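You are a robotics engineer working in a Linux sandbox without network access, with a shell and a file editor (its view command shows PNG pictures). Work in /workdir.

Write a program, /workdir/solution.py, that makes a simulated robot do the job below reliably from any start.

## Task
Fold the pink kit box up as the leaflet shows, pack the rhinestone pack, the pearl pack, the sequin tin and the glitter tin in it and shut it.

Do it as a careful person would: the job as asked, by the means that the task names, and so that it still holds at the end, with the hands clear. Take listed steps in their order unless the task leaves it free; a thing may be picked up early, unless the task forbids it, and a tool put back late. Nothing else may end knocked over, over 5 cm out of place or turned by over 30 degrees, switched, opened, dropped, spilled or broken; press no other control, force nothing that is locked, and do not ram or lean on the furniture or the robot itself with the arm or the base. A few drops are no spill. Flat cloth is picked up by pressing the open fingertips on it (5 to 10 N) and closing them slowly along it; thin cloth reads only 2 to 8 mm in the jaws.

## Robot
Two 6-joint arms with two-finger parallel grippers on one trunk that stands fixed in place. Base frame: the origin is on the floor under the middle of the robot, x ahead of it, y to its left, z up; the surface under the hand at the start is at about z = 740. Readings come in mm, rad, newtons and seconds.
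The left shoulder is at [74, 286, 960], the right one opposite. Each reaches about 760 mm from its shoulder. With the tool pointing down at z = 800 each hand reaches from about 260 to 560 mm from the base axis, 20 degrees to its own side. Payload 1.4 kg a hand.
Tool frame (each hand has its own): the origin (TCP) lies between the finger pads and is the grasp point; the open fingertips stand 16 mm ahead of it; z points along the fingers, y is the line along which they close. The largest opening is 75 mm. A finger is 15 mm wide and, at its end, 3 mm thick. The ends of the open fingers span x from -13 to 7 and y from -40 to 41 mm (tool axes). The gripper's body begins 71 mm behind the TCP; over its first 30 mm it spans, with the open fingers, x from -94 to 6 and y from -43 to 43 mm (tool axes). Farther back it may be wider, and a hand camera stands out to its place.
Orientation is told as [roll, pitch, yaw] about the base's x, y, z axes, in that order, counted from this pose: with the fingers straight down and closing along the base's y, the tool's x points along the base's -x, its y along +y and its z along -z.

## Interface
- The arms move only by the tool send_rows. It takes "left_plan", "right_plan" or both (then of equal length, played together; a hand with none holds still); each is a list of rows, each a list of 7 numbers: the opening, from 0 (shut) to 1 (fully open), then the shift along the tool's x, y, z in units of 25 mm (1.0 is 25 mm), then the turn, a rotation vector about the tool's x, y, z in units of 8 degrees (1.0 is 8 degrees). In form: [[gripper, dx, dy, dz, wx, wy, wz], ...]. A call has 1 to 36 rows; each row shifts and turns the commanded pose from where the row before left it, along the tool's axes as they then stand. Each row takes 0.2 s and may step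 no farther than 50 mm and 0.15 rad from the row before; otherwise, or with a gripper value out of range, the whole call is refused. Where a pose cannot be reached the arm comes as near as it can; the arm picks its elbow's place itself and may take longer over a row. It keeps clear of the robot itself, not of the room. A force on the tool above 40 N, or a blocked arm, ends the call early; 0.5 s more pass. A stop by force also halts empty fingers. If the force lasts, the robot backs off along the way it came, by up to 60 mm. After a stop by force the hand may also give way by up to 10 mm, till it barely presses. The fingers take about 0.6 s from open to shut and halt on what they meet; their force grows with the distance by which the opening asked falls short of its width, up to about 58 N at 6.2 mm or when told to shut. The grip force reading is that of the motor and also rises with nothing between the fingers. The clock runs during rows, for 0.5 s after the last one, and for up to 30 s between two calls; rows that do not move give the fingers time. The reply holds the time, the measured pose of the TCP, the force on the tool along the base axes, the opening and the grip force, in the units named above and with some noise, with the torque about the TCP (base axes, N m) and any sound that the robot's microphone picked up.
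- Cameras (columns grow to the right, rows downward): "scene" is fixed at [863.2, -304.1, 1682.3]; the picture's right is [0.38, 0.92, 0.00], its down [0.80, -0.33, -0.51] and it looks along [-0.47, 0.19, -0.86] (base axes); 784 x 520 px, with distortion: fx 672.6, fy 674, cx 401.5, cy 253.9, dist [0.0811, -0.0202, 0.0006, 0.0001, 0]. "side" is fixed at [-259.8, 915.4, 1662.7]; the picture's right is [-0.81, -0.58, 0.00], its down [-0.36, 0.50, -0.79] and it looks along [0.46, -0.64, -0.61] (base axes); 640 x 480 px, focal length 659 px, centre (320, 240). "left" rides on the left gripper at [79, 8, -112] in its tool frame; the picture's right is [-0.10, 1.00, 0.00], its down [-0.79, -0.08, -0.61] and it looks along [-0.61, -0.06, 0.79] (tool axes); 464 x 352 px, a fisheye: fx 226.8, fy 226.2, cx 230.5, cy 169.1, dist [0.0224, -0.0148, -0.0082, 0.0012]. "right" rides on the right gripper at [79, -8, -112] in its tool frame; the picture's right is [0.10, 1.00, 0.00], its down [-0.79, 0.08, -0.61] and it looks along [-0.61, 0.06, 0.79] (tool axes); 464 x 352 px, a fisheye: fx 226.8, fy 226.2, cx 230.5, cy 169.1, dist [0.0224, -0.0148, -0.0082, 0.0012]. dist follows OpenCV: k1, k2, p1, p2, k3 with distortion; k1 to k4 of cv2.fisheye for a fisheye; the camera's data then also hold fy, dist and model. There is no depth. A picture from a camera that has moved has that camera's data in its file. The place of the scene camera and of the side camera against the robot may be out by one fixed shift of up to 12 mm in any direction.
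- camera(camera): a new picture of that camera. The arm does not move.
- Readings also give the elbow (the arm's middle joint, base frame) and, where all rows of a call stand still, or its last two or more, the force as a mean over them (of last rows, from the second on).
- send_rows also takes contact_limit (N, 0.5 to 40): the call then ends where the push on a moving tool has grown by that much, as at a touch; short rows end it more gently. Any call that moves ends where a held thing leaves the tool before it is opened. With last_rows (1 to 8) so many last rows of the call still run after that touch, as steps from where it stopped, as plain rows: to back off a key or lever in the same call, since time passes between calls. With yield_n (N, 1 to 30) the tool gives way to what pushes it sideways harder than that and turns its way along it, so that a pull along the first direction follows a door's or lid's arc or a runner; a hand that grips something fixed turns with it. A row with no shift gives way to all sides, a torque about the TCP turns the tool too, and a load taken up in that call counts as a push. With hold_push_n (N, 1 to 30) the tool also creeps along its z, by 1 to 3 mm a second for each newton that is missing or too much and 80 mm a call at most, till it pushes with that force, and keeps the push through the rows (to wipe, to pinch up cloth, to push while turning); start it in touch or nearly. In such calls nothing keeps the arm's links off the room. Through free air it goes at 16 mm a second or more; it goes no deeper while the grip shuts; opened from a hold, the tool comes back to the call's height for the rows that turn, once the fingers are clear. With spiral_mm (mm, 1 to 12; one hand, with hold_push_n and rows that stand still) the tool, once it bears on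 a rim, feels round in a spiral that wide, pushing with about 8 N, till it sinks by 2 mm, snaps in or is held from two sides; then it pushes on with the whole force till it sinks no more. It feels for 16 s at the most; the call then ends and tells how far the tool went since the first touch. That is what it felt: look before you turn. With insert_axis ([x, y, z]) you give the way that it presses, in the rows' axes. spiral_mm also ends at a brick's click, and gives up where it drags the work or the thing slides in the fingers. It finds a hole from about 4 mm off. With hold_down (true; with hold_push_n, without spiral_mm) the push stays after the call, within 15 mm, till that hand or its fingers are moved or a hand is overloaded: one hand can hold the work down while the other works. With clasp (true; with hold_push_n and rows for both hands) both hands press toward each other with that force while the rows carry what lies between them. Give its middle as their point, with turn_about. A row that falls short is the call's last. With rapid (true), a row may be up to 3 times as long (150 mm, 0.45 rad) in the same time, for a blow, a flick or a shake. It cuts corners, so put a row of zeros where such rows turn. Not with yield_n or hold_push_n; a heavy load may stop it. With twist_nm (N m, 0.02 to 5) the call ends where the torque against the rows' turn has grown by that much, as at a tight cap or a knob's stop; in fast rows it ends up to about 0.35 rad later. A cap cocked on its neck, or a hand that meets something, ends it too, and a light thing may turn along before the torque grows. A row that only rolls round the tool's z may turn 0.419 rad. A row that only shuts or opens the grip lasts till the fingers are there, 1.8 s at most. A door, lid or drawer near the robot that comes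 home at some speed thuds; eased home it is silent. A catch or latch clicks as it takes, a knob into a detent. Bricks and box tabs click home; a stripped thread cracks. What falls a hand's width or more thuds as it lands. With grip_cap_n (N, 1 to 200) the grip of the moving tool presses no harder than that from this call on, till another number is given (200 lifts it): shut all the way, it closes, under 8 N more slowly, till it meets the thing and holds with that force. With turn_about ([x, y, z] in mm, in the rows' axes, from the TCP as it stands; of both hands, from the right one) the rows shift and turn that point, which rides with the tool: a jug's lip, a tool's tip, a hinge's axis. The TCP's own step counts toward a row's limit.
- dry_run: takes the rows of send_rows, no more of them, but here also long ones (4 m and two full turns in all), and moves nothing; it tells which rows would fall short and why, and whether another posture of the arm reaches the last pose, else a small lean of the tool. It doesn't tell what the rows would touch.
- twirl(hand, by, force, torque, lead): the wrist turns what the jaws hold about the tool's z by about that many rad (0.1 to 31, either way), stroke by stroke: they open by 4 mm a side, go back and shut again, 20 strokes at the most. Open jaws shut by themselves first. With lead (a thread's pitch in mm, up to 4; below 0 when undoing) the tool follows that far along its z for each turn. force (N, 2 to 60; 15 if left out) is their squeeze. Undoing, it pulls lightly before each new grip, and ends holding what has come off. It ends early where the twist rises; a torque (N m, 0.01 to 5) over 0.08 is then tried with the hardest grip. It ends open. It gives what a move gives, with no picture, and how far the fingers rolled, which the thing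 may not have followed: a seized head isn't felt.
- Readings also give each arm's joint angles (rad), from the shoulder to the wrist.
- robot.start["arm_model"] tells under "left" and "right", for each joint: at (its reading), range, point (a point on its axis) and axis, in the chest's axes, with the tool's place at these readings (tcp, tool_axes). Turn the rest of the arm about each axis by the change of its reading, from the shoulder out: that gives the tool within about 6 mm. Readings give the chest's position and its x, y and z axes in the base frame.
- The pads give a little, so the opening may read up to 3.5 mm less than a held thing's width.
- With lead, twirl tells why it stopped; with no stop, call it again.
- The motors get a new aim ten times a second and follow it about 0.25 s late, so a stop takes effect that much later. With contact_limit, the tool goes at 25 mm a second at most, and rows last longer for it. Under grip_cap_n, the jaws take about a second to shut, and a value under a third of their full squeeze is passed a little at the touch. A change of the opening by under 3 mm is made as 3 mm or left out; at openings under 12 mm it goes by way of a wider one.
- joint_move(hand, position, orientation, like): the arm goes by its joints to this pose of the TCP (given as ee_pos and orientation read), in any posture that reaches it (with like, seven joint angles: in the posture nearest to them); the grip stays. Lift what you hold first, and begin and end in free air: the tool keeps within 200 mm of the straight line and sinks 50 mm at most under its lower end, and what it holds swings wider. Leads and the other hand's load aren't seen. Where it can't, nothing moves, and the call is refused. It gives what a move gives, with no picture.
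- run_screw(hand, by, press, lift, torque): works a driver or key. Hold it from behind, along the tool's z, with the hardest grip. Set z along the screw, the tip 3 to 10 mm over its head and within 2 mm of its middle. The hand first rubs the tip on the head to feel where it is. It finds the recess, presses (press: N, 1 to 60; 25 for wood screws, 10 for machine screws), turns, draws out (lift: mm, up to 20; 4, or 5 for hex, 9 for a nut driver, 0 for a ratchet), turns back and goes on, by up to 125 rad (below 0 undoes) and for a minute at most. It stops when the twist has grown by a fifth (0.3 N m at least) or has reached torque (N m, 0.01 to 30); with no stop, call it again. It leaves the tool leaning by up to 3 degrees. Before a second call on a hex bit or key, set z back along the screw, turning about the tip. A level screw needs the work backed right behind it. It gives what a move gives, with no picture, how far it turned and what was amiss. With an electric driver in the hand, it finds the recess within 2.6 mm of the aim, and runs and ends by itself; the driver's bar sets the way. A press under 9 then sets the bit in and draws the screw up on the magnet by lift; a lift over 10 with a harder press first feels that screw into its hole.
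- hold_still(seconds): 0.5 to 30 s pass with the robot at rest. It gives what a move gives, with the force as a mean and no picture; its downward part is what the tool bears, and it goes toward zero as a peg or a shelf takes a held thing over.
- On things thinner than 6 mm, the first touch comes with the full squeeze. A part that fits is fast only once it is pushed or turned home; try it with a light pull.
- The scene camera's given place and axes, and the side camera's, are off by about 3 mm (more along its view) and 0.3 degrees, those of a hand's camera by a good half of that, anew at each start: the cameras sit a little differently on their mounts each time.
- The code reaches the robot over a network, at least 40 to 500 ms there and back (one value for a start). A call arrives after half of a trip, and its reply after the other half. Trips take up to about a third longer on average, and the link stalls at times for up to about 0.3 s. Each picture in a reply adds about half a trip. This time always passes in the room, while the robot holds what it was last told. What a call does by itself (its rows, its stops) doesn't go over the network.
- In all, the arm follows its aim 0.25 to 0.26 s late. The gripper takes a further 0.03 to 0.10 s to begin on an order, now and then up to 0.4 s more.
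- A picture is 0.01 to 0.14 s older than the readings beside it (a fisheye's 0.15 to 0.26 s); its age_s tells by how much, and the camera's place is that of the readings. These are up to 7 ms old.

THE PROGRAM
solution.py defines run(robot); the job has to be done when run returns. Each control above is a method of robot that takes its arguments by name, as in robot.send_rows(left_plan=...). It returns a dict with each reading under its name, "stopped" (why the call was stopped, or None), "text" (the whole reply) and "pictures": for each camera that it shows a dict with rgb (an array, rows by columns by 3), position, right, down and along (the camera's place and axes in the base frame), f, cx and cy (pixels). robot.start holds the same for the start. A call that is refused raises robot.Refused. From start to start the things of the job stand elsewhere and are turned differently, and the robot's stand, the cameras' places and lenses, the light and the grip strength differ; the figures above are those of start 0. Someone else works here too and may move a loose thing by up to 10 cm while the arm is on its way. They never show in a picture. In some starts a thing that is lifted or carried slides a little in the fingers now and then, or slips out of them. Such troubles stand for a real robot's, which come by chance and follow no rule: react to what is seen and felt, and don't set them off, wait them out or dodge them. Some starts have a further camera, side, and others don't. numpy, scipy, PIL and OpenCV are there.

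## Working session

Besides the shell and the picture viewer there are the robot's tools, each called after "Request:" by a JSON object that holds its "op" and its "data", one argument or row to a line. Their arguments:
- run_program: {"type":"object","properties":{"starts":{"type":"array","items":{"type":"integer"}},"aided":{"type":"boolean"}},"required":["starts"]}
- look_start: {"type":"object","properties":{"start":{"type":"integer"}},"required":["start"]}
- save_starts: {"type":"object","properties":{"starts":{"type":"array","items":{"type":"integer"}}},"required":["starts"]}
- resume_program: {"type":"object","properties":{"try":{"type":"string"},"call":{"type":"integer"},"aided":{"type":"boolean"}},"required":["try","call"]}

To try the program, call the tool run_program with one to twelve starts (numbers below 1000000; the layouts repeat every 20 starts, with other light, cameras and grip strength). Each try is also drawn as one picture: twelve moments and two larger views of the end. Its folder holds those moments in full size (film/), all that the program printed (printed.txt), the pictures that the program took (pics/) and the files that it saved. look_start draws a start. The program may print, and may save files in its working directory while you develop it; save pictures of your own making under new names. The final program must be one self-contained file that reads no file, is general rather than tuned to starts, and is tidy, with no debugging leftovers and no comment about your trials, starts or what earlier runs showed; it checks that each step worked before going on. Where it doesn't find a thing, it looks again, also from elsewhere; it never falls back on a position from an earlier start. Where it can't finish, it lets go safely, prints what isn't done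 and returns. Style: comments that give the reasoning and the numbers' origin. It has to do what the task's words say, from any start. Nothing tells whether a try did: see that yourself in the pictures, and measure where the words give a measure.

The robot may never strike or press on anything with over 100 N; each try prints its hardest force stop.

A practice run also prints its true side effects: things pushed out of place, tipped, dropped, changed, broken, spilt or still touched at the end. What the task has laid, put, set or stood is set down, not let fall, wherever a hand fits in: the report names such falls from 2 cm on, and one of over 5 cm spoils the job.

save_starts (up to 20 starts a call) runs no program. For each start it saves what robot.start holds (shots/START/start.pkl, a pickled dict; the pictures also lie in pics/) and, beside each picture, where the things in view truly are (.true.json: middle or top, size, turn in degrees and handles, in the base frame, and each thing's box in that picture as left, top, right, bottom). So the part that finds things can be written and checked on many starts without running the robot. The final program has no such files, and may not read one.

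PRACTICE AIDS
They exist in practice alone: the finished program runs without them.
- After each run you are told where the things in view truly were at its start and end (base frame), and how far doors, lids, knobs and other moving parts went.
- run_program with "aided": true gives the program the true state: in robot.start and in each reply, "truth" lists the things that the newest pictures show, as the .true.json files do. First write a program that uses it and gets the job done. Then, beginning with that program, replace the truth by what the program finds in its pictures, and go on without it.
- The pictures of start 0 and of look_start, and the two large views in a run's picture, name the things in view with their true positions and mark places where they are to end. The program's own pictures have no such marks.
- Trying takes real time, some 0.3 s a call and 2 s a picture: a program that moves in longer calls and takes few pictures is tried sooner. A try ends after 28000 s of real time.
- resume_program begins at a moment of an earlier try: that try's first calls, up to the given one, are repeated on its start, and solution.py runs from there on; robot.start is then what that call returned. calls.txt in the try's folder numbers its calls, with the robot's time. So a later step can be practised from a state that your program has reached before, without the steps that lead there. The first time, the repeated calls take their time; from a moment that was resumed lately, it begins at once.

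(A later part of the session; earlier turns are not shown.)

```bash
cd /workdir && ./mk.sh && (timeout 550 python3 mock2.py 11 > mock_a.txt 2>&1 &) ; (timeout 550 python3 mock2.py 12 > mock_b.txt 2>&1 &) ; cat src/00_head.py src/01_geo.py src/02_arm.py
```

```text
"""Folds the pink kit box, packs the two packs and the two tins in it and shuts it.

The program keeps a model of the box (its place and the angle of every crease) and fits it to the
pictures after every step. The flat blank also serves as the target on which the cameras and both
arms are calibrated. Folded card springs back, so flaps are bent well past their place and held
there; only the lid's flap is left springy, since its push on the front wall keeps the lid shut.
Lengths are in mm, forces in N, and angles in degrees unless they belong to joints.
"""
import collections
import contextlib
import functools
import itertools
import math

import cv2
import numpy as np
from scipy.optimize import least_squares
from scipy.spatial.transform import Rotation

# ---------------------------------------------------------------- geometry

X, Y, Z = np.eye(3)
DOWN = np.diag([-1.0, 1.0, -1.0])  # the tool's axes at orientation [0, 0, 0]


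class Failed(Exception):
    """A step cannot be done, or did not work."""


class Stopped(Failed):
    """The robot ended a move early."""


class Slipped(Stopped):
    """The robot ended a move because what was between the fingers has left them."""


def unit(v):
    v = np.asarray(v, float)
    return v / np.linalg.norm(v, axis=-1, keepdims=True)


def expm(w):
    return Rotation.from_rotvec(w).as_matrix()


def rotvec(R):
    return Rotation.from_matrix(R).as_rotvec()


def spin(axis, angle):
    """Rotation(s) about the x, y or z axis (0, 1, 2), in rad."""
    angle = np.asarray(angle, float)
    R = np.zeros(angle.shape + (3, 3))
    i, j = (axis + 1) % 3, (axis + 2) % 3
    R[..., axis, axis] = 1
    R[..., i, i] = R[..., j, j] = np.cos(angle)
    R[..., j, i] = np.sin(angle)
    R[..., i, j] = -R[..., j, i]
    return R


def rot(axis, degrees):
    return expm(np.multiply.outer(np.radians(degrees), unit(axis)))


def pose(R, p):
    R, p = np.asarray(R, float), np.asarray(p, float)
    T = np.zeros(np.broadcast_shapes(R.shape[:-2], p.shape[:-1]) + (4, 4))
    T[..., :3, :3], T[..., :3, 3], T[..., 3, 3] = R, p, 1
    return T


def shift(p):
    return pose(np.eye(3), p)


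def twist(x):
    return pose(expm(x[3:]), x[:3])


def inv(T):
    R = np.swapaxes(T[..., :3, :3], -1, -2)
    return pose(R, -(R @ T[..., :3, 3:])[..., 0])


def app(T, p):
    """Point(s) p moved by the pose(s) T."""
    p = np.asarray(p, float)
    if p.ndim == 1:
        return T[..., :3, :3] @ p + T[..., :3, 3]
    return p @ np.swapaxes(T[..., :3, :3], -1, -2) + T[..., None, :3, 3]


def square(M):
    """The rotation nearest to a matrix of rounded axes."""
    U, _, V = np.linalg.svd(M)
    return U @ V


def between(A, B, t):
    """Pose(s) at the fraction(s) t of the straight way from A to B."""
    turn = np.multiply.outer(t, rotvec(A[:3, :3].T @ B[:3, :3]))
    return pose(A[:3, :3] @ expm(turn), A[:3, 3] + np.multiply.outer(t, B[:3, 3] - A[:3, 3]))


def gap(A, B):
    """Distance (mm) and angle (rad) between two poses."""
    return np.linalg.norm(A[:3, 3] - B[:3, 3]), np.linalg.norm(rotvec(A[:3, :3].T @ B[:3, :3]))


def heading(v):
    return math.degrees(math.atan2(v[1], v[0]))


def wrap(degrees):
    return (degrees + 180) % 360 - 180


def polar(radius, degrees):
    return radius * np.array([math.cos(math.radians(degrees)), math.sin(math.radians(degrees))])


def grid(*axes):
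    """All combinations of these values, one flat array for each axis."""
    return [g.ravel() for g in np.meshgrid(*axes, indexing="ij")]


def lean(x_heading, toward=0, by=0):
    """Tool axes: x points to x_heading, then the fingers are leaned so that they point toward that heading."""
    x_heading, toward, by = np.radians(np.broadcast_arrays(x_heading, toward, by))
    return spin(2, toward) @ spin(1, -by) @ spin(2, x_heading - toward + math.pi) @ DOWN


def hinged(F, degrees):
    """The motion that folds about the crease F by this angle."""
    return F @ pose(spin(1, -math.radians(degrees)), np.zeros(3)) @ inv(F)


def rolled(T, v, degrees):
    """The motion that tips a box about the line across it at this v, on the underside of its card."""
    line = T @ shift([0, v, -1.5])
    return line @ pose(rot(X, degrees), np.zeros(3)) @ inv(line)


def short(value, wanted):
    return np.maximum(wanted - value, 0)


def apart(middles, radii, other_middles, other_radii):
    """The least distance between two sets of balls."""
    squares = ((middles ** 2).sum(-1)[..., :, None] + (other_middles ** 2).sum(-1)[..., None, :]
               - 2 * middles @ np.swapaxes(other_middles, -1, -2))
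    return (np.sqrt(np.maximum(squares, 0)) - radii[:, None] - other_radii).min((-1, -2))


# ---------------------------------------------------------------- the arms

JOINTS = [0, 1, 3, 4, 5, 6]  # the third of the seven readings is a dummy
AXES = (2, 1, 1, 1, 0, 2)  # yaw, three pitches, swing, roll
STIFFNESS = np.array([80, 80, 80, 10, 10, 10])  # N m per rad of the joints' servos
LAG = np.array([4, 15, 11, 10, 8, 7]) / 1000  # rad by which friction holds each joint back
TIP = np.array([-2.5, 0, 16])  # the middle of the fingertips' ends, in tool axes

# The readings come from the motors, so the true hand lies elsewhere. What explains that, with the
# spread expected of each part: joint zeros, joint scales, sag (rad per m of lever), backlash,
# the place of the arm's foot and that of the tool.
ERROR_SPREAD = np.r_[[0.03, 0.03, 0.03, 0.07, 0.05, 0.05], [0.008] * 6, [0.01, 0.02, 0.02, 0.08, 0.08, 0.08],
                     [0.0015] * 6, [25.0] * 3, [0.012] * 3, [1.5] * 3, [0.006] * 3]
ERROR_MEAN = np.r_[[0, 0.01, 0.01, 0.04, 0, 0], [0] * 12, [-0.0027, -0.001, -0.001, -0.0015, -0.0005, -0.0005],
                   [20, 0, 0], [0] * 9]

# Balls that cover an arm: link (upper arm, forearm, two wrist links), place on the link, radius.
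ARM_BALLS = np.array([
    [1, 130, 0, 0, 35], [1, 200, 0, 0, 35], [1, 264, 0, 0, 45], [2, 40, 0, 40, 40], [2, 90, 0, 38, 32],
    [2, 140, 0, 22, 35], [2, 195, 0, 12, 32], [2, 255, 0, -2, 49], [3, 39, 0, -26, 28], [3, 70, 0, -79, 34],
    [3, 19, 0, -79, 31], [4, 0, 0, 0, 33], [4, 0, 0, -32, 32]], float)
# Balls that cover the hand, in tool axes: place, radius, and how the ball moves with the jaws.
HAND_BALLS = np.array(
    [[-42, 0, -108, 32, 0], [84, 0, -116, 14, 0], [55, 0, -122, 8, 0], [25, 0, -128, 8, 0]]
    + [[x, s * y, z, r, s * jaw] for s in (1, -1) for x, y, z, r, jaw in [
        (-78, 27, -86, 17, 0), (-44, 27, -86, 17, 0), (-10, 27, -86, 17, 0),
        (-6, 14, -58, 14, 1), (-32, 13, -58, 14, 1), (-58, 11, -60, 13, 1), (-84, 9, -62, 11, 1),
        (-4, 9, -34, 10, 1), (-22, 8, -32, 10, 1), (-40, 7, -40, 9, 1),
        (0, 5, -14, 6, 1), (-12, 5, -14, 6, 1), (-24, 5, -17, 6, 1), (1, 3, 0, 4, 1), (-13, 3, -1, 4, 1)]], float)


class Arm:
    """One arm: its kinematics, its errors as far as they are known, and what it was last told."""

    def __init__(self, start, hand):
        self.hand, self.side = hand, 1 if hand == "left" else -1
        self.take_model(start["arm_model"][hand], pose(square(np.array(start["chest axes"]).T), start["chest position"]))
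        self.set_errors(np.zeros(len(ERROR_MEAN)))
        self.grip = 75.0
        self.touch = TIP  # where on the tool it pushes
        self.way = np.zeros(6)  # the way each joint last turned
        self.shots = []
        self.read(start)
        self.rebase()
        self.mount = inv(self.command) @ Cam(start["pictures"][hand]).T

    def take_model(self, model, chest):
        """Brings the given joints into the form: yaw, three pitches in one plane, swing, roll."""
        points = app(chest, np.array(model["point"])[JOINTS])
        axes = unit(np.array(model["axis"])[JOINTS] @ chest[:3, :3].T)
        tool = chest @ pose(square(np.array(model["tool_axes"]).T), model["tcp"])
        self.q0, self.limits = np.array(model["at"])[JOINTS], np.array(model["range"])[JOINTS]
        out = np.cross(axes[1], Z)
        out *= np.sign(out @ (points[3] - points[0]))
        self.foot = points[0] * [1, 1, 0]
        plane = pose(spin(2, math.atan2(out[1], out[0])), self.foot)
        p, a, tool = app(inv(plane), points), axes @ plane[:3, :3], inv(plane) @ tool
        forward = a[4] * np.sign(a[4] @ (p[4] - p[3]))
        wrist = p[4] + forward * (forward @ (p[5] - p[4]))  # where the last two axes cross
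        pitch = [math.atan2(-v[2], v[0]) for v in (p[2] - p[1], p[3] - p[2], forward)]
        hand = spin(1, -pitch[2]) @ tool[:3, :3] @ DOWN
        self.t0 = np.array([math.atan2(out[1], out[0]), pitch[0], pitch[1] - pitch[0], pitch[2] - pitch[1],
                            math.atan2(-hand[1, 2], hand[2, 2]), math.atan2(-hand[0, 1], hand[0, 0])])
        self.sign = np.sign([a[0, 2], a[1, 1], a[2, 1], a[3, 1], a[4] @ forward, -a[5] @ tool[:3, 2]])
        self.steps = np.array([self.foot, p[1] * [1, 0, 1], X * np.linalg.norm(p[2] - p[1]), X * np.linalg.norm(p[3] - p[2]),
                               spin(1, -pitch[2]) @ (wrist - p[3]) * [1, 0, 1], np.zeros(3)])
        self.tool = np.eye(4)
        self.tool = inv(self.links(self.q0)[5]) @ plane @ tool

    def set_errors(self, e):
        self.errors = e
        self.backlash = e[18:24]
        self.foot_error = shift(self.foot + 900 * Z) @ twist(e[24:30]) @ shift(-self.foot - 900 * Z)
        self.tool_error = twist(e[30:36])

    def read(self, reply):
        self.motors = np.array(reply[self.hand + "_joint angles"])[JOINTS]
        self.width = reply[self.hand + "_width"]
        self.squeeze = reply[self.hand + "_grasp_force"]

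    def rebase(self):
        """After a stop the robot takes the measured pose as its command."""
        self.sent = self.q, np.zeros(3), self.width if self.grip else 0.0
        self.command = self.nominal(self.motors)
        self.cancel()

    def cancel(self):
        """Forgets the rows that were queued but not sent."""
        self.queue = []
        self.q_goal, self.push, self.grip = self.sent

    @property
    def q(self):
        return self.motors + self.backlash * self.way

    @property
    def pose(self):
        return self.fk(self.q)

    @property
    def goal(self):
        return self.fk(self.q_goal)

    def links(self, q):
        t = self.t0 + self.sign * (np.asarray(q) - self.q0)
        frames, T = [], np.eye(4)
        for i, axis in enumerate(AXES):
            T = T @ pose(spin(axis, t[..., i]), self.steps[i])
            frames.append(T)
        return frames

    def nominal(self, q):
        """The tool's pose as the robot reckons it."""
        return self.links(q)[5] @ self.tool

    def levers(self, q):
        """Lever (m) of the hand's weight about each joint."""
        frames = self.links(q)
        weight = app(frames[5] @ self.tool, [-35, 0, -110])
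        return self.sign * np.stack([(np.cross(weight - T[..., :3, 3], -Z) * T[..., :3, axis]).sum(-1)
                                     for T, axis in zip(frames, AXES)], -1) / 1000

    def bend(self, q):
        e = self.errors
        return e[:6] + e[6:12] * (q - self.q0) + e[12:18] * self.levers(q)

    def true_links(self, q):
        return [self.foot_error @ T for T in self.links(q + self.bend(q))]

    def fk(self, q):
        """The tool's true pose."""
        return self.true_links(q)[5] @ self.tool @ self.tool_error

    def ik(self, G):
        """Joint angles for true pose(s), and how far (rad) they stay from the joints' ends."""
        F = inv(self.foot_error) @ G @ inv(self.tool @ self.tool_error)
        w = F[..., :3, 3] - self.foot
        yaw = np.arctan2(w[..., 1], w[..., 0])
        R = spin(2, -yaw) @ F[..., :3, :3]
        pitch = np.arctan2(R[..., 0, 2], R[..., 2, 2])
        swing = np.arcsin(np.clip(-R[..., 1, 2], -1, 1))
        roll = np.arctan2(R[..., 1, 0], R[..., 1, 1])
        offset = spin(1, pitch) @ self.steps[4] + self.steps[1]
        out, down = np.hypot(w[..., 0], w[..., 1]) - offset[..., 0], offset[..., 2] - w[..., 2]
        l1, l2 = self.steps[2, 0], self.steps[3, 0]
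        stretch = (out ** 2 + down ** 2 - l1 ** 2 - l2 ** 2) / (2 * l1 * l2)
        elbow = np.arccos(np.clip(stretch, -1, 1))
        shoulder = np.arctan2(down, out) - np.arctan2(l2 * np.sin(elbow), l1 + l2 * np.cos(elbow))
        t = np.stack([yaw, shoulder, elbow, pitch - shoulder - elbow, swing, roll], -1)
        true = self.q0 + self.sign * (t - self.t0)
        q = true - self.bend(true - self.bend(true))
        spare = np.minimum(q - self.limits[:, 0], self.limits[:, 1] - q).min(-1)
        # A straight elbow counts as an end, and so does a wrist that is truly bent back by 79 degrees: it may jam there.
        return q, np.min([spare, 3 * (0.97 - stretch), 2.6 * (1.38 - true[..., 3])], 0)

    def balls(self, q, width, nominal=False):
        """Middles and radii of the balls that cover arm and hand."""
        frames = self.links(q) if nominal else self.true_links(q)
        arm = [app(frames[int(b[0])], b[1:4])[..., None, :] for b in ARM_BALLS]
        hand = HAND_BALLS[:, :3] + np.outer(HAND_BALLS[:, 4] * width / 2, Y)
        return np.concatenate(arm + [app(frames[5] @ self.tool, hand)], -2), np.r_[ARM_BALLS[:, 4], HAND_BALLS[:, 3]]

    def line(self, A, B, step):
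        """Joint angles, one set a row, along the straight line between two poses."""
        distance, angle = gap(A, B)
        n = max(1, math.ceil(distance / step - 0.05), math.ceil(angle / min(0.1, step / 100)))
        q, spare = self.ik(between(A, B, np.arange(1, n + 1) / n))
        if spare.min() < min(0.035, self.ik(A)[1] - 0.01):
            raise Failed(f"the {self.hand} arm does not reach {B[:3, 3].round()}")
        return list(q)

    def swing(self, q0, q1, step=40):
        """Joint angles, one set a row, straight in the joints."""
        distance, angle = gap(self.fk(q0), self.fk(q1))
        n = max(1, math.ceil(1.2 * distance / step), math.ceil(angle / 0.09), math.ceil(np.abs(q1 - q0).max() / 0.1))
        return list(np.linspace(q0, q1, n + 1)[1:])

    def add(self, path, push=None, grip=None):
        """Queues these joint angles. The push (N) and the opening (mm) change evenly on the way."""
        start = np.r_[self.push, self.grip]
        self.push = self.push if push is None else np.asarray(push, float)
        self.grip = self.grip if grip is None else grip
        for q, rest in zip(path, np.linspace(start, np.r_[self.push, self.grip], len(path) + 1)[1:]):
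            self.queue.append((q, rest[:3], rest[3]))
        self.q_goal = self.queue[-1][0]
        return self

    def to(self, G=None, step=30, push=None, grip=None, rows=1):
        """Queues a straight move, in rows that change the push by 3 N at most."""
        A = self.goal
        G = A if G is None else G
        rows = max(rows, 0 if push is None else math.ceil(np.linalg.norm(push - self.push) / 3))
        path = self.line(A, G, step)
        if len(path) < rows:
            path = list(self.ik(between(A, G, np.arange(1, rows + 1) / rows))[0])
        return self.add(path, push, grip)

    def toward(self, G, step, **more):
        """Queues a move that draws back. Where the straight one is out of reach, the hand may turn and fall short."""
        def misfit(q):
            T = self.fk(q)
            turn, spare = rotvec(T[:3, :3].T @ G[:3, :3]), self.ik(T)[1]
            return np.r_[app(T, TIP) - app(G, TIP), 80 * turn, 300 * short(spare, 0.2)]

        try:
            return self.to(G, step, **more)
        except Failed:
            return self.add(self.swing(self.q_goal, least_squares(misfit, self.q_goal, max_nfev=40).x, step), **more)

    def give(self, q, push):
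        """How far the soft joints are bent by pushing with this force at the fingertip."""
        frames = self.true_links(q)
        tip = app(frames[5] @ self.tool, self.touch)
        torques = [(np.cross(tip - T[..., :3, 3], push) * T[..., :3, axis]).sum(-1) for T, axis in zip(frames, AXES)]
        return self.sign * np.stack(torques, -1) / 1000 / STIFFNESS

    def lead(self, q, push):
        """How far the commanded pose has to run ahead of the hand to make this push."""
        return np.linalg.norm((self.nominal(q + self.give(q, push)) - self.nominal(q))[..., :3, 3], axis=-1)

    def lag(self):
        """By how much the fingertips have stayed behind their goal."""
        return app(self.pose, TIP) - app(self.goal, TIP)

    def rows(self, count):
        """The next rows of the queue. Each joint is told more by what friction, backlash and the push take."""
        rows, steps, self.queue = [], self.queue[:count], self.queue[count:]
        for q, push, grip in steps + steps[-1:] * (count - len(steps)):
            self.way = np.clip(self.way + (q - self.sent[0]) / 0.002, -1, 1)
            self.sent = q, push, grip
            T = self.nominal(np.clip(q + (LAG - self.backlash) * self.way + self.give(q, push),
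                                     self.limits[:, 0] + 0.02, self.limits[:, 1] - 0.02))
            distance, angle = gap(self.command, T)
            T = between(self.command, T, min(1, 49 / max(distance, 1e-6), 0.147 / max(angle, 1e-6)))
            step, self.command = inv(self.command) @ T, T
            rows.append([float(v) for v in np.r_[np.clip(grip / 75, 0, 1), step[:3, 3] / 25,
                                                 np.degrees(rotvec(step[:3, :3])) / 8]])
        return rows

    def calibrate(self):
        """Fits the errors to the shots: tool poses seen by the hand camera, each with its weight matrix."""
        motors, ways, seen, weights = (np.array(x) for x in zip(*self.shots))
        unseen, at_start = inv(seen), self.nominal(self.q0)[:3, 3]

        def misfit(x):
            self.set_errors(ERROR_MEAN + x * ERROR_SPREAD)
            T = self.fk(np.vstack([motors + self.backlash * ways, self.q0]))
            D = unseen @ T[:-1]
            e = weights @ np.concatenate([D[:, :3, 3], rotvec(D[:, :3, :3])], 1)[..., None]
            # In the start posture the fingertips are only some millimetres from their reading.
            return np.r_[e.ravel(), (T[-1, :3, 3] - at_start) / 7, x]

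        fit = least_squares(misfit, (self.errors - ERROR_MEAN) / ERROR_SPREAD, loss="soft_l1", f_scale=2.5)
        left_over = np.linalg.norm(misfit(fit.x)[:6 * len(seen)].reshape(-1, 6), axis=1)
        if len(seen) > 4 and left_over.max() > 15:  # that picture was misread
            del self.shots[left_over.argmax()]
            self.calibrate()
```

```bash
cd /workdir && cat src/03_cam.py src/04_box.py src/05_see.py src/06_find.py
```

```text
# ---------------------------------------------------------------- cameras

class Cam:
    """One picture with its lens. T is the camera's pose (right, down, along), at first as given."""

    def __init__(self, picture):
        self.rgb = picture["rgb"]
        self.f = np.array([picture["f"], picture.get("fy", picture["f"])])
        self.c = np.array([picture["cx"], picture["cy"]])
        self.fisheye = picture.get("model") == "fisheye"
        self.dist = np.array(picture.get("dist", np.zeros(5)), float)
        axes = np.column_stack([picture["right"], picture["down"], picture["along"]])
        self.T = pose(square(axes), picture["position"])

    def project(self, points, T=None):
        p = app(inv(self.T if T is None else T), np.atleast_2d(points))
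        k = self.dist
        if self.fisheye:
            r = np.hypot(p[..., 0], p[..., 1]) + 1e-9
            t = np.arctan2(r, p[..., 2])
            t2 = np.minimum(t * t, 2.0)
            scale = t * (1 + t2 * (k[0] + t2 * (k[1] + t2 * (k[2] + t2 * k[3])))) / r
            return p[..., :2] * scale[..., None] * self.f + self.c
        depth = np.maximum(p[..., 2], 1.0)
        x, y = p[..., 0] / depth, p[..., 1] / depth
        r2 = np.minimum(x * x + y * y, 1.5)
        scale = 1 + r2 * (k[0] + r2 * (k[1] + r2 * k[4]))
        return np.stack([x * scale + 2 * k[2] * x * y + k[3] * (r2 + 2 * x * x),
                         y * scale + k[2] * (r2 + 2 * y * y) + 2 * k[3] * x * y], -1) * self.f + self.c

    def rays(self, pixels):
        """Unit directions, in the camera's axes, of these pixels."""
        n, k = (np.atleast_2d(pixels) - self.c) / self.f, self.dist
        if self.fisheye:
            r = t = np.linalg.norm(n, axis=1) + 1e-9
            for _ in range(8):
                t2 = np.minimum(t * t, 2.0)
                t = r / (1 + t2 * (k[0] + t2 * (k[1] + t2 * (k[2] + t2 * k[3]))))
            return np.column_stack([n * (np.sin(t) / r)[:, None], np.cos(t)])
        n = cv2.undistortPoints(n[:, None], np.eye(3), k)[:, 0]
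        return unit(np.column_stack([n, np.ones(len(n))]))

    def on_plane(self, pixels, z):
        d = self.rays(pixels) @ self.T[:3, :3].T
        return self.T[:3, 3] + d * ((z - self.T[2, 3]) / d[:, 2])[:, None]


# ---------------------------------------------------------------- the box

# The flat blank, in mm from the middle of its base and of the card's 3 mm: u across, v toward the lid.
# Each panel: the panel it hangs on, a point on the crease, the heading away from the crease, its outline.
def mirrored(half):
    return half + [(-u, v) for u, v in half[::-1]]


PANELS = {
    "base": (None, (0, 0), 0, mirrored([(81.5, -86.5), (81.5, 86.5)])),
    "front wall": ("base", (0, -86.5), -90, mirrored([(80.5, -139.5), (80.5, -86.5)])),
    "wall top": ("front wall", (0, -139.5), -90, mirrored([(79.7, -146.5), (79.7, -139.5)])),
    "inner wall": ("wall top", (0, -146.5), -90, mirrored(
        [(26, -197), (29, -200), (61, -200), (64, -197), (76, -197), (79.5, -146.5)])),
    "back wall": ("base", (0, 86.5), 90, mirrored([(80.5, 86.5), (80.5, 139.5)])),
    "lid": ("back wall", (0, 139.5), 90, mirrored([(76.5, 139.5), (76.5, 303)])),
    "lid flap": ("lid", (0, 303), 90, mirrored([(73, 303), (59.3, 349.3)])),
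}
for _name, _s in (("left", -1), ("right", 1)):
    for _part, (_parent, _at, _out, _shape) in {
        " side": ("base", (81.5, 0), 90 - 90 * _s, [(81.5, -83), (134.4, -83), (134.4, 84.5), (81.5, 84.5)]),
        " front ear": (_name + " side", (108, -83), -90, [(84.5, -142.7), (122.3, -142.7), (132.7, -122.7), (132.7, -83), (84.5, -83)]),
        " back ear": (_name + " side", (108, 84.5), 90, [(84.5, 84.5), (132.7, 84.5), (132.7, 124.7), (122.3, 144.3), (84.5, 144.3)]),
        " lid wing": ("lid", (75.5, 225), 90 - 90 * _s, [(75.5, 146), (87.7, 150), (96.3, 156.7), (110, 175), (121, 196.7),
                                                         (121, 281.3), (75.5, 298.6)]),
    }.items():
        PANELS[_name + _part] = (_parent, (_s * _at[0], _at[1]), _out, [(_s * u, v) for u, v in _shape][::_s])
CREASES = {name: pose(rot(Z, out), (*at, 0)) for name, (_, at, out, _) in PANELS.items()}


def carried(name):
    """This panel and all that hang on it."""
    return [name] + [n for child in PANELS if PANELS[child][0] == name for n in carried(child)]


class Box:
    """The box as it is believed to be: the pose of its base and the angle of each crease."""

    def __init__(self, T, angles=None):
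        self.T = T
        self.angles = dict.fromkeys(PANELS, 0.0) | (angles or {})

    def folded(self, angles):
        return Box(self.T, self.angles | angles)

    def frames(self):
        """For each panel, the pose that takes its place on the flat blank to its place in the room."""
        frames = {None: self.T}
        for name, (parent, *_) in PANELS.items():
            fold = pose(spin(1, -math.radians(self.angles[name])), np.zeros(3))
            frames[name] = frames[parent] @ CREASES[name] @ fold @ inv(CREASES[name])
        del frames[None]
        return frames

    def crease(self, name):
        """A frame on the crease: x toward the panel where it lies unfolded, z the way that it folds."""
        return self.frames()[PANELS[name][0]] @ CREASES[name]

    def outlines(self):
        """The corners of each panel."""
        return {name: app(T, np.pad(PANELS[name][3], ((0, 0), (0, 1)))) for name, T in self.frames().items()}

    def room(self, middles, radii, but=()):
        """How far these balls stay from the card."""
        least = np.full(middles.shape[:-2], np.inf)
        for name, T in self.frames().items():
            if name not in but:
                p, outline = app(inv(T), middles), np.array(PANELS[name][3])
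                beside = np.maximum(np.maximum(outline.min(0) - p[..., :2], p[..., :2] - outline.max(0)), 0)
                least = np.minimum(least, (np.sqrt((beside ** 2).sum(-1) + p[..., 2] ** 2) - radii - 1.5).min(-1))
        return least


# ---------------------------------------------------------------- seeing the box

NAMES = list(PANELS)
PLAN_CORNER = np.array([-150, -220])
PLAN = np.full((590, 300), -1, np.int16)  # which panel lies at each square millimetre of the blank
for _i, _name in enumerate(NAMES):
    cv2.fillPoly(PLAN, [np.int32((np.array(PANELS[_name][3]) - PLAN_CORNER) * 16)], _i, shift=4)


# How far behind one panel a point of another has to lie to be hidden by it. At a crease, the two run into each other.
HIDING = np.array([[np.inf if a == b else 5 if a == PANELS[b][0] or b == PANELS[a][0] else 1 for a in NAMES] for b in NAMES])


def panel_at(p):
    i = np.clip(np.rint(p[..., :2] - PLAN_CORNER), 0, [299, 589]).astype(int)
    return PLAN[i[..., 1], i[..., 0]]


def edge_points(step=6):
    """Points along the panels' outlines: panel, place, outward normal, and the crease they lie on (-1: a cut)."""
    found = []
    for i, (name, (parent, _, _, outline)) in enumerate(PANELS.items()):
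        for a, b in zip(np.array(outline), np.roll(outline, -1, 0)):
            length = np.linalg.norm(b - a)
            normal = unit([b[1] - a[1], a[0] - b[0], 0])
            for t in np.linspace(3, length - 3, max(1, round(length / step))) if length > 9 else []:
                p = np.r_[a + (b - a) * t / length, 0]
                j = int(panel_at(p + 1.6 * normal))
                crease = -1 if j < 0 or j == i else i if NAMES[j] == parent else j if PANELS[NAMES[j]][0] == name else -1
                found.append((i, p, normal, crease))
    return [np.array(x) for x in zip(*found)]


EDGE_PANEL, EDGE_AT, EDGE_NORMAL, EDGE_CREASE = edge_points()


def hue_saturation_value(rgb):
    return np.moveaxis(cv2.cvtColor(rgb.astype("f4") / 255, cv2.COLOR_RGB2HSV), -1, 0)


def is_board(rgb):
    hue, saturation, _ = hue_saturation_value(rgb)
    return (np.abs(hue - 180) < 26) & (saturation > 0.15)


def is_pink(rgb):
    r, g, b = np.moveaxis(rgb, -1, 0)
    return (r > 1.12 * g + 6) & (b > 0.72 * g) & (r > 50)


def is_card(rgb):
    """Pink in the shade, up to white where the picture is overexposed."""
    return is_pink(rgb) | (rgb[..., 0] > 200) & (rgb[..., 0] > rgb[..., 1] - 12)


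class View(Cam):
    """A picture made ready for finding edges. The balls are the parts of the robot that may hide things."""

    def __init__(self, picture, balls):
        super().__init__(picture)
        self.balls = balls
        self.given = self.T  # its pose before any fit
        self.doubt = (7.0, 0.006)  # about that pose: mm and rad
        self.smooth = cv2.GaussianBlur(self.rgb.astype("f4"), (0, 0), 0.7)

    def colours(self, pixels):
        p = np.ascontiguousarray(pixels, "f4")
        return cv2.remap(self.smooth, p.reshape(len(p), -1, 2), None, cv2.INTER_LINEAR).reshape(p.shape[:-1] + (3,))

    def sees(self, points, frames=(), own=None):
        """Which points are in the picture and hidden neither by the robot nor by other panels."""
        eye, p = self.T[:3, 3], self.project(points)
        reach = np.linalg.norm(points - eye, axis=1)
        rays = (points - eye) / reach[:, None]
        seen = (p > 6).all(1) & (p < np.array(self.rgb.shape[1::-1]) - 7).all(1) & (rays @ self.T[:3, 2] > 0.5)
        middles, radii = self.balls[0] - eye, self.balls[1]
        along = rays @ middles.T
        hit = ((middles ** 2).sum(1) - along ** 2 < (radii + 0.008 * along) ** 2) & (along > radii + 15) & (along < reach[:, None])
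        seen &= ~hit.any(1)
        for i, T in enumerate(frames):
            start, way = app(inv(T), eye), rays @ T[:3, :3]
            margin = 5 if own is None else HIDING[i, own]
            for face in (-1.5, 1.5):
                t = (face - start[2]) / np.where(np.abs(way[:, 2]) < 1e-6, 1e-6, way[:, 2])
                seen &= ~((t > 0) & (t < reach - margin) & (panel_at(start + way * t[:, None]) == i))
        return seen

    def edges(self, box, only=NAMES):
        """The box's edges as this picture should show them: the rim of each panel's near face."""
        frames = np.array(list(box.frames().values()))
        fold = np.array([box.angles[n] for n in NAMES])[EDGE_CREASE] * (EDGE_CREASE >= 0)
        k = np.flatnonzero(((EDGE_CREASE < 0) | (fold > 25)) & np.isin(EDGE_PANEL, [NAMES.index(n) for n in only]))
        T, normal = frames[EDGE_PANEL[k]], EDGE_NORMAL[k]
        eye = unit(app(inv(T), self.T[:3, 3]) - EDGE_AT[k])
        up = np.sign(eye[:, 2])
        # Inside a fold the two faces meet short of the crease.
        at = EDGE_AT[k] + np.outer(1.5 * up, Z) - normal * (1.5 * np.tan(np.radians(np.minimum(fold[k], 120)) / 2) * (up > 0))[:, None]
        cut = (EDGE_CREASE[k] < 0) & ((eye * normal).sum(1) > 0)  # the card's thickness shows
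        offsets = np.stack([0 * normal, np.cross(Z, normal), normal, np.outer(-3 * up * cut, Z)], 1)
        points = app(T, at[:, None] + offsets)
        keep = self.sees(points[:, 0], frames, EDGE_PANEL[k]) & (np.abs(eye[:, 2]) > 0.1)
        p = self.project(points[keep].reshape(-1, 3)).reshape(-1, 4, 2)
        across = unit((p[:, 1] - p[:, 0])[:, ::-1] * [1, -1] + 1e-9)
        across *= np.sign(((p[:, 2] - p[:, 0]) * across).sum(1))[:, None]
        return dict(panel=EDGE_PANEL[k][keep], at=at[keep], point=points[keep, 0], pixel=p[:, 0], across=across,
                    band=((p[:, 3] - p[:, 0]) * across).sum(1), crease=EDGE_CREASE[k][keep] >= 0)

    def contrast(self, edges, steps):
        """How well each edge fits when shifted across itself by these steps (pixels): 0 to 1."""
        along = edges["across"][:, None, ::-1] * [1, -1]

        def colour(offset):
            p = edges["pixel"][:, None] + (steps + offset)[..., None] * edges["across"][:, None]
            return (self.colours(p - 1.5 * along) + self.colours(p) + self.colours(p + 1.5 * along)) / 3

        def change(offset):
            return np.linalg.norm(np.log((colour(offset - 0.9) + 15) / (colour(offset + 0.9) + 15)), axis=-1)

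        zero = np.zeros((len(along), 1))
        strength = np.maximum((change(zero) + change(edges["band"][:, None])) / 2 - 0.02, 0)
        return strength / (strength + 0.2) * is_card(colour(zero - 2.0))

    def pinkness(self):
        return 1.0 * is_pink(self.smooth) - is_board(self.smooth)

    def cover(self, box):
        """How much more card than board, in square millimetres, the picture shows within the box's outline."""
        shape = np.zeros(self.rgb.shape[:2], "u1")
        for corners in box.outlines().values():
            rim = np.linspace(corners, np.roll(corners, -1, 0), 4, endpoint=False, axis=1).reshape(-1, 3)  # the lens bends lines
            cv2.fillPoly(shape, [np.int32(self.project(rim) * 16)], 1, shift=4)
        return self.pinkness[shape > 0].sum() * (gap(self.T, box.T)[0] / self.f[0]) ** 2

    def support(self, box, only):
        """The contrast along the box's edges, less what any line would get. The cover rules out gross errors."""
        edges = self.edges(box, only)
        lines = (self.contrast(edges, np.array([-0.8, 0, 0.8])).max(1) - 0.15).sum() if len(edges["at"]) else 0.0
        return lines + self.cover(box) / 200


def fit_box(box, views, free, doubt, ranges, only=NAMES):
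    """Fits the box's place, the free creases and the views' poses to the edges of these panels.

    The edges are sought within the ranges (pixels), one after the other. Returns the box and the share
    of its edges that were found."""
    spread = np.r_[doubt, doubt, doubt / 150, [4.0] * len(free), np.repeat([view.doubt for view in views], 3)]
    n = 3 + len(free)

    def unpack(x):
        x = x * spread
        angles = {name: box.angles[name] + d for name, d in zip(free, x[3:n])}
        return (Box(box.T @ pose(spin(2, x[2]), [x[0], x[1], 0]), box.angles | angles),
                [view.given @ twist(d) for view, d in zip(views, x[n:].reshape(-1, 6))])

    def misfit(x):
        moved, eyes = unpack(x)
        frames = np.array(list(moved.frames().values()))
        pixels = [view.project(app(frames[e["panel"]], e["at"][:, None])[:, 0], eye) for view, eye, e in zip(views, eyes, found)]
        return np.concatenate([((p - e["pixel"]) * e["across"]).sum(1) for p, e in zip(pixels, found)])

    x = np.zeros(len(spread))
    for reach in ranges:
        moved, eyes = unpack(x)
        found, weights = [], []
        for view, eye in zip(views, eyes):
            view.T = eye
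            # The fixed cameras stand far off, so the same shift is fewer pixels in them.
            e, steps = view.edges(moved, only), np.arange(-reach - 0.5, reach + 0.6, 0.5) * (1 if view.fisheye else 0.7)
            if len(e["at"]):
                c = view.contrast(e, steps)
                i, k = np.argmax((c * (1 - 0.4 * (steps / steps[-1]) ** 2))[:, 1:-1], 1) + 1, np.arange(len(c))
                before, best, after = c[k, i - 1], c[k, i], c[k, i + 1]
                fine = np.clip(0.5 * (before - after) / np.minimum(before - 2 * best + after, -1e-4), -1, 1)
                e["pixel"] = e["pixel"] + (steps[i] + fine * (steps[1] - steps[0]))[:, None] * e["across"]
                weights.append(np.clip((best - 0.1) / 0.3, 0, 1) * np.where(e["crease"], 0.3, 1))
            found.append(e)
        if sum(w.sum() for w in weights) < 15:
            return box, 0.0
        weights, r = np.concatenate(weights), misfit(x)
        J = np.column_stack([(misfit(x + d) - r) / 0.01 for d in 0.01 * np.eye(len(x))])
        dx = np.zeros(len(x))
        for scale in np.geomspace(reach, max(0.7, reach / 4), 6):
            # Neighbouring points err alike, so each counts as if it were good to only 2.5 px.
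            w = weights / (1 + ((r + J @ dx) / scale) ** 2) ** 2 / 2.5 ** 2
            dx = -np.linalg.solve(J.T @ (w[:, None] * J) + np.eye(len(x)), J.T @ (w * r) + x)
        x = x + dx
    moved, eyes = unpack(x)
    for view, eye in zip(views, eyes):
        view.T = eye
    cuts = ~np.concatenate([e["crease"] for e in found])
    return moved, ((np.abs(misfit(x)) < 1.3) & (weights > 0.3))[cuts].sum() / max(cuts.sum(), 30)


def best_choice(box, views, choices):
    """The box folded in that one of these ways which the views support best."""
    panels = {n for name in choices[0] for n in carried(name)}
    return max((box.folded(choice) for choice in choices), key=lambda b: sum(view.support(b, panels) for view in views))


def any_angle(name, least=0, most=124):
    return [{name: angle} for angle in np.arange(least, most + 1, 2.0)]


def pose_weight(view, box, mount):
    """The matrix that turns an error in the tool's pose into the rms shift of the edges, in fifths of a pixel."""
    e = view.edges(box)
    J = np.column_stack([((view.project(e["point"], view.T @ inv(mount) @ twist(d) @ mount) - e["pixel"]) * e["across"]).sum(1) / d.max()
                         for d in np.diag([0.1] * 3 + [0.001] * 3)])
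    return np.linalg.cholesky(J.T @ J / len(J) + 1e-9 * np.eye(6)).T / 0.2


# ---------------------------------------------------------------- finding things

LEVEL = 750.5  # the middle of the card where it lies on the board: table 740, board 9, half of 3
BOARD = np.array([170, 440])  # half the board's sides


def search(views, outlines, evidence, around, reach, yaws, cell=4):
    """The level pose near a point at which these outlines best cover the evidence, with none round them."""
    rim = 6  # cells
    k = math.ceil((max(np.linalg.norm(p, axis=1).max() for p in outlines) * 1.2) / cell) + rim
    m = math.ceil(reach / cell)
    y, x = grid(*[cell * np.arange(-k - m, k + m + 1)] * 2)
    around = np.r_[around[:2], LEVEL]
    points, side = around + np.column_stack([x, y, 0 * x]), 2 * (k + m) + 1
    maps = [(evidence(view.colours(view.project(points).reshape(side, side, 2)))
             * view.sees(points).reshape(side, side)).astype("f4") for view in views]
    best = -np.inf, None
    for yaw in yaws:
        score = 0
        for view, found in zip(views, maps):
            eye, shape = view.T[:3, 3] - around, np.zeros((2 * k + 1,) * 2, "f4")
            for p in (outline @ rot(Z, yaw).T for outline in outlines):
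                p = eye + (p - eye) * (eye[2] / np.maximum(eye[2] - p[:, 2:], 20))  # as it shows on the plane
                cv2.fillPoly(shape, [np.int32((p[:, :2] / cell + k) * 16)], 1.0, shift=4)
            ring = cv2.dilate(shape, np.ones((2 * rim + 1,) * 2)) - shape
            score = score + cv2.matchTemplate(found, shape / shape.sum() - ring / ring.sum(), cv2.TM_CCORR)
        if score.max() > best[0]:
            j, i = np.unravel_index(score.argmax(), score.shape)
            best = score.max(), pose(rot(Z, yaw), around + cell * np.array([i - m, j - m, 0]))
    return best[1]


def search_box(views, box, reach, turn):
    """The box, folded as it is believed to be, moved to where the views show card of that shape."""
    outlines = list(Box(np.eye(4), box.angles).outlines().values())
    yaws = heading(box.T[:3, 0]) + np.arange(-turn, turn + 1, 3)
    return Box(search(views, outlines, lambda rgb: is_card(rgb) - 1.0 * is_board(rgb), box.T[:3, 3], reach, yaws), box.angles)


def search_board(views, box):
    """The pose of the board under the blank, with its axes running like the blank's."""
    outline = np.array([[-1, -1, 0], [1, -1, 0], [1, 1, 0], [-1, 1, 0]]) * np.r_[BOARD, 0]
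    T = box.T
    for reach, turns, cell in ((200, np.arange(-30, 31, 2), 6), (12, np.arange(-2, 2.1, 0.5), 2.5)):
        T = search(views, [outline], lambda rgb: 2.0 * is_board(rgb) + is_card(rgb) - 1, T[:3, 3], reach,
                   heading(T[:3, 0]) + turns, cell)
    return T


def inside(board, points):
    """How far these points lie inside the board's edge."""
    return (BOARD - np.abs(app(inv(board), points)[..., :2])).min(-1)


class Thing:
    """A pack or a tin, 18 mm high. T is the pose of its middle where it was last seen."""

    WAYS = np.array([polar(1, angle) for angle in range(0, 360, 15)])

    def __init__(self, name, half, hues, least_saturation):
        self.name, self.half, self.hues, self.least_saturation = name, np.array(half), hues, least_saturation
        self.round = half[0] == half[1]
        rim = self.half * (self.WAYS if self.round else self.WAYS / np.abs(self.WAYS).max(1, keepdims=True))
        self.corners = np.array([[x, y, z] for x, y in rim for z in (-9, 9)])
        self.T = self.in_box = None  # in_box: its pose in the box's frame, once it is packed

    def place(self, box):
        return self.T if self.in_box is None else box.T @ self.in_box

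    def balls(self):
        """Two balls that cover it."""
        return app(self.T, np.outer([-1, 1], np.diff(self.half) * Y)), np.full(2, 23 if self.round else 27)

    def room(self, box, middles, radii):
        """How far these balls stay from it."""
        p = np.abs(app(inv(self.place(box)), middles))
        beside = (np.hypot(p[..., 0], p[..., 1]) - self.half[0] if self.round
                  else np.linalg.norm(np.maximum(p[..., :2] - self.half, 0), axis=-1))
        return (np.hypot(np.maximum(beside, 0), np.maximum(p[..., 2] - 9, 0)) - radii).min(-1)

    def patch(self, view, board):
        """The best patch of its colour and about its size, on or near the board: merit, outline and place."""
        hue, saturation, value = hue_saturation_value(view.smooth)
        teal = hue[is_board(view.smooth)]
        # Green and blue lie next to the board's teal, which shifts with the light.
        other = np.abs(hue - (np.median(teal) if len(teal) > 3000 else 180)) > 19
        mask = (hue > self.hues[0]) & (hue < self.hues[1]) & other & (saturation > self.least_saturation) & (value > 0.08)
        mask = cv2.morphologyEx(np.uint8(mask), cv2.MORPH_OPEN, np.ones((3, 3)))
        mask = cv2.morphologyEx(mask, cv2.MORPH_CLOSE, np.ones((5, 5)))  # across the print
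        patches = []
        for contour in cv2.findContours(mask, cv2.RETR_EXTERNAL, cv2.CHAIN_APPROX_NONE)[0]:
            area, outline = cv2.contourArea(contour), contour[:, 0].astype(float)
            if area > 60:
                middle = view.on_plane(outline.mean(0), LEVEL + 7.5)[0]
                u, v, _ = app(inv(board), middle)
                share = area / cv2.contourArea(cv2.convexHull(view.project(middle + self.corners).astype("f4")))
                # The table ends just short of the board on the robot's side, and the floor there is brown.
                if 0.3 < share < 1.5 and -185 < u < BOARD[0] + 120 and abs(v) < BOARD[1] + 200:
                    patches.append((area * min(share, 1 / share) * area / cv2.contourArea(cv2.convexHull(contour)), outline, middle))
        return max(patches, key=lambda patch: patch[0], default=None)

    def find(self, views, board, box):
        """Fits its pose to its outline in these views. Returns whether any of them shows it."""
        sights = [(view, *patch) for view in views if (patch := self.patch(view, board))]
        if not sights:
            return False
        middle = max(sights, key=lambda sight: sight[1])[3]
        sights = [(view, (outline @ self.WAYS.T).max(0)) for view, _, outline, at in sights if np.linalg.norm(at - middle) < 45]
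        # It lies flat on the box's floor, the board or the table, or else it leans on the board's edge.
        in_box, depth = (np.abs(app(inv(box.T), middle)[:2]) < 80).all(), inside(board, middle)
        middle[2] = LEVEL + (10.5 if in_box else 7.5 if depth > 10 else -1.5 if depth < -45 else 4)
        spread = np.array([4, 0.15, 0.15]) if -45 <= depth <= 10 else np.array([0.5, 0.01, 0.01])

        def placed(x):
            return pose(expm([x[4], x[5], 0]) @ spin(2, x[2]), middle + x[[0, 1, 3]])

        def misfit(x, shown):
            corners = app(placed(x), self.corners)
            reaches = [(view.project(corners) @ self.WAYS.T).max(0) - reach for view, reach in sights]
            return np.r_[np.concatenate(reaches) * shown / 2, x[3:] / spread]

        def solve(x, shown):
            return least_squares(misfit, x, args=(shown,), loss="soft_l1", f_scale=0.7, x_scale=np.r_[5, 5, 0.2, spread], max_nfev=25)

        yaws = [0] if self.round else np.radians([0, 45, 90, 135])
        x = min((solve([0, 0, yaw, 0, 0, 0], 1) for yaw in yaws), key=lambda fit: fit.cost).x
        corners, frames = app(placed(x), self.corners), list(box.frames().values())
        shown = [view.sees(corners, frames)[(view.project(corners) @ self.WAYS.T).argmax(0)] for view, _ in sights]
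        self.T = placed(solve(x, 0.1 + 0.9 * np.concatenate(shown)).x)
        return True


def kit():
    return [Thing("rhinestone pack", (21, 30), (248, 322), 0.3),  # purple
            Thing("pearl pack", (21, 30), (85, 165), 0.25),  # green
            Thing("sequin tin", (22.5, 22.5), (200, 245), 0.42),  # blue
            Thing("glitter tin", (22.5, 22.5), (24, 64), 0.5)]  # gold
```

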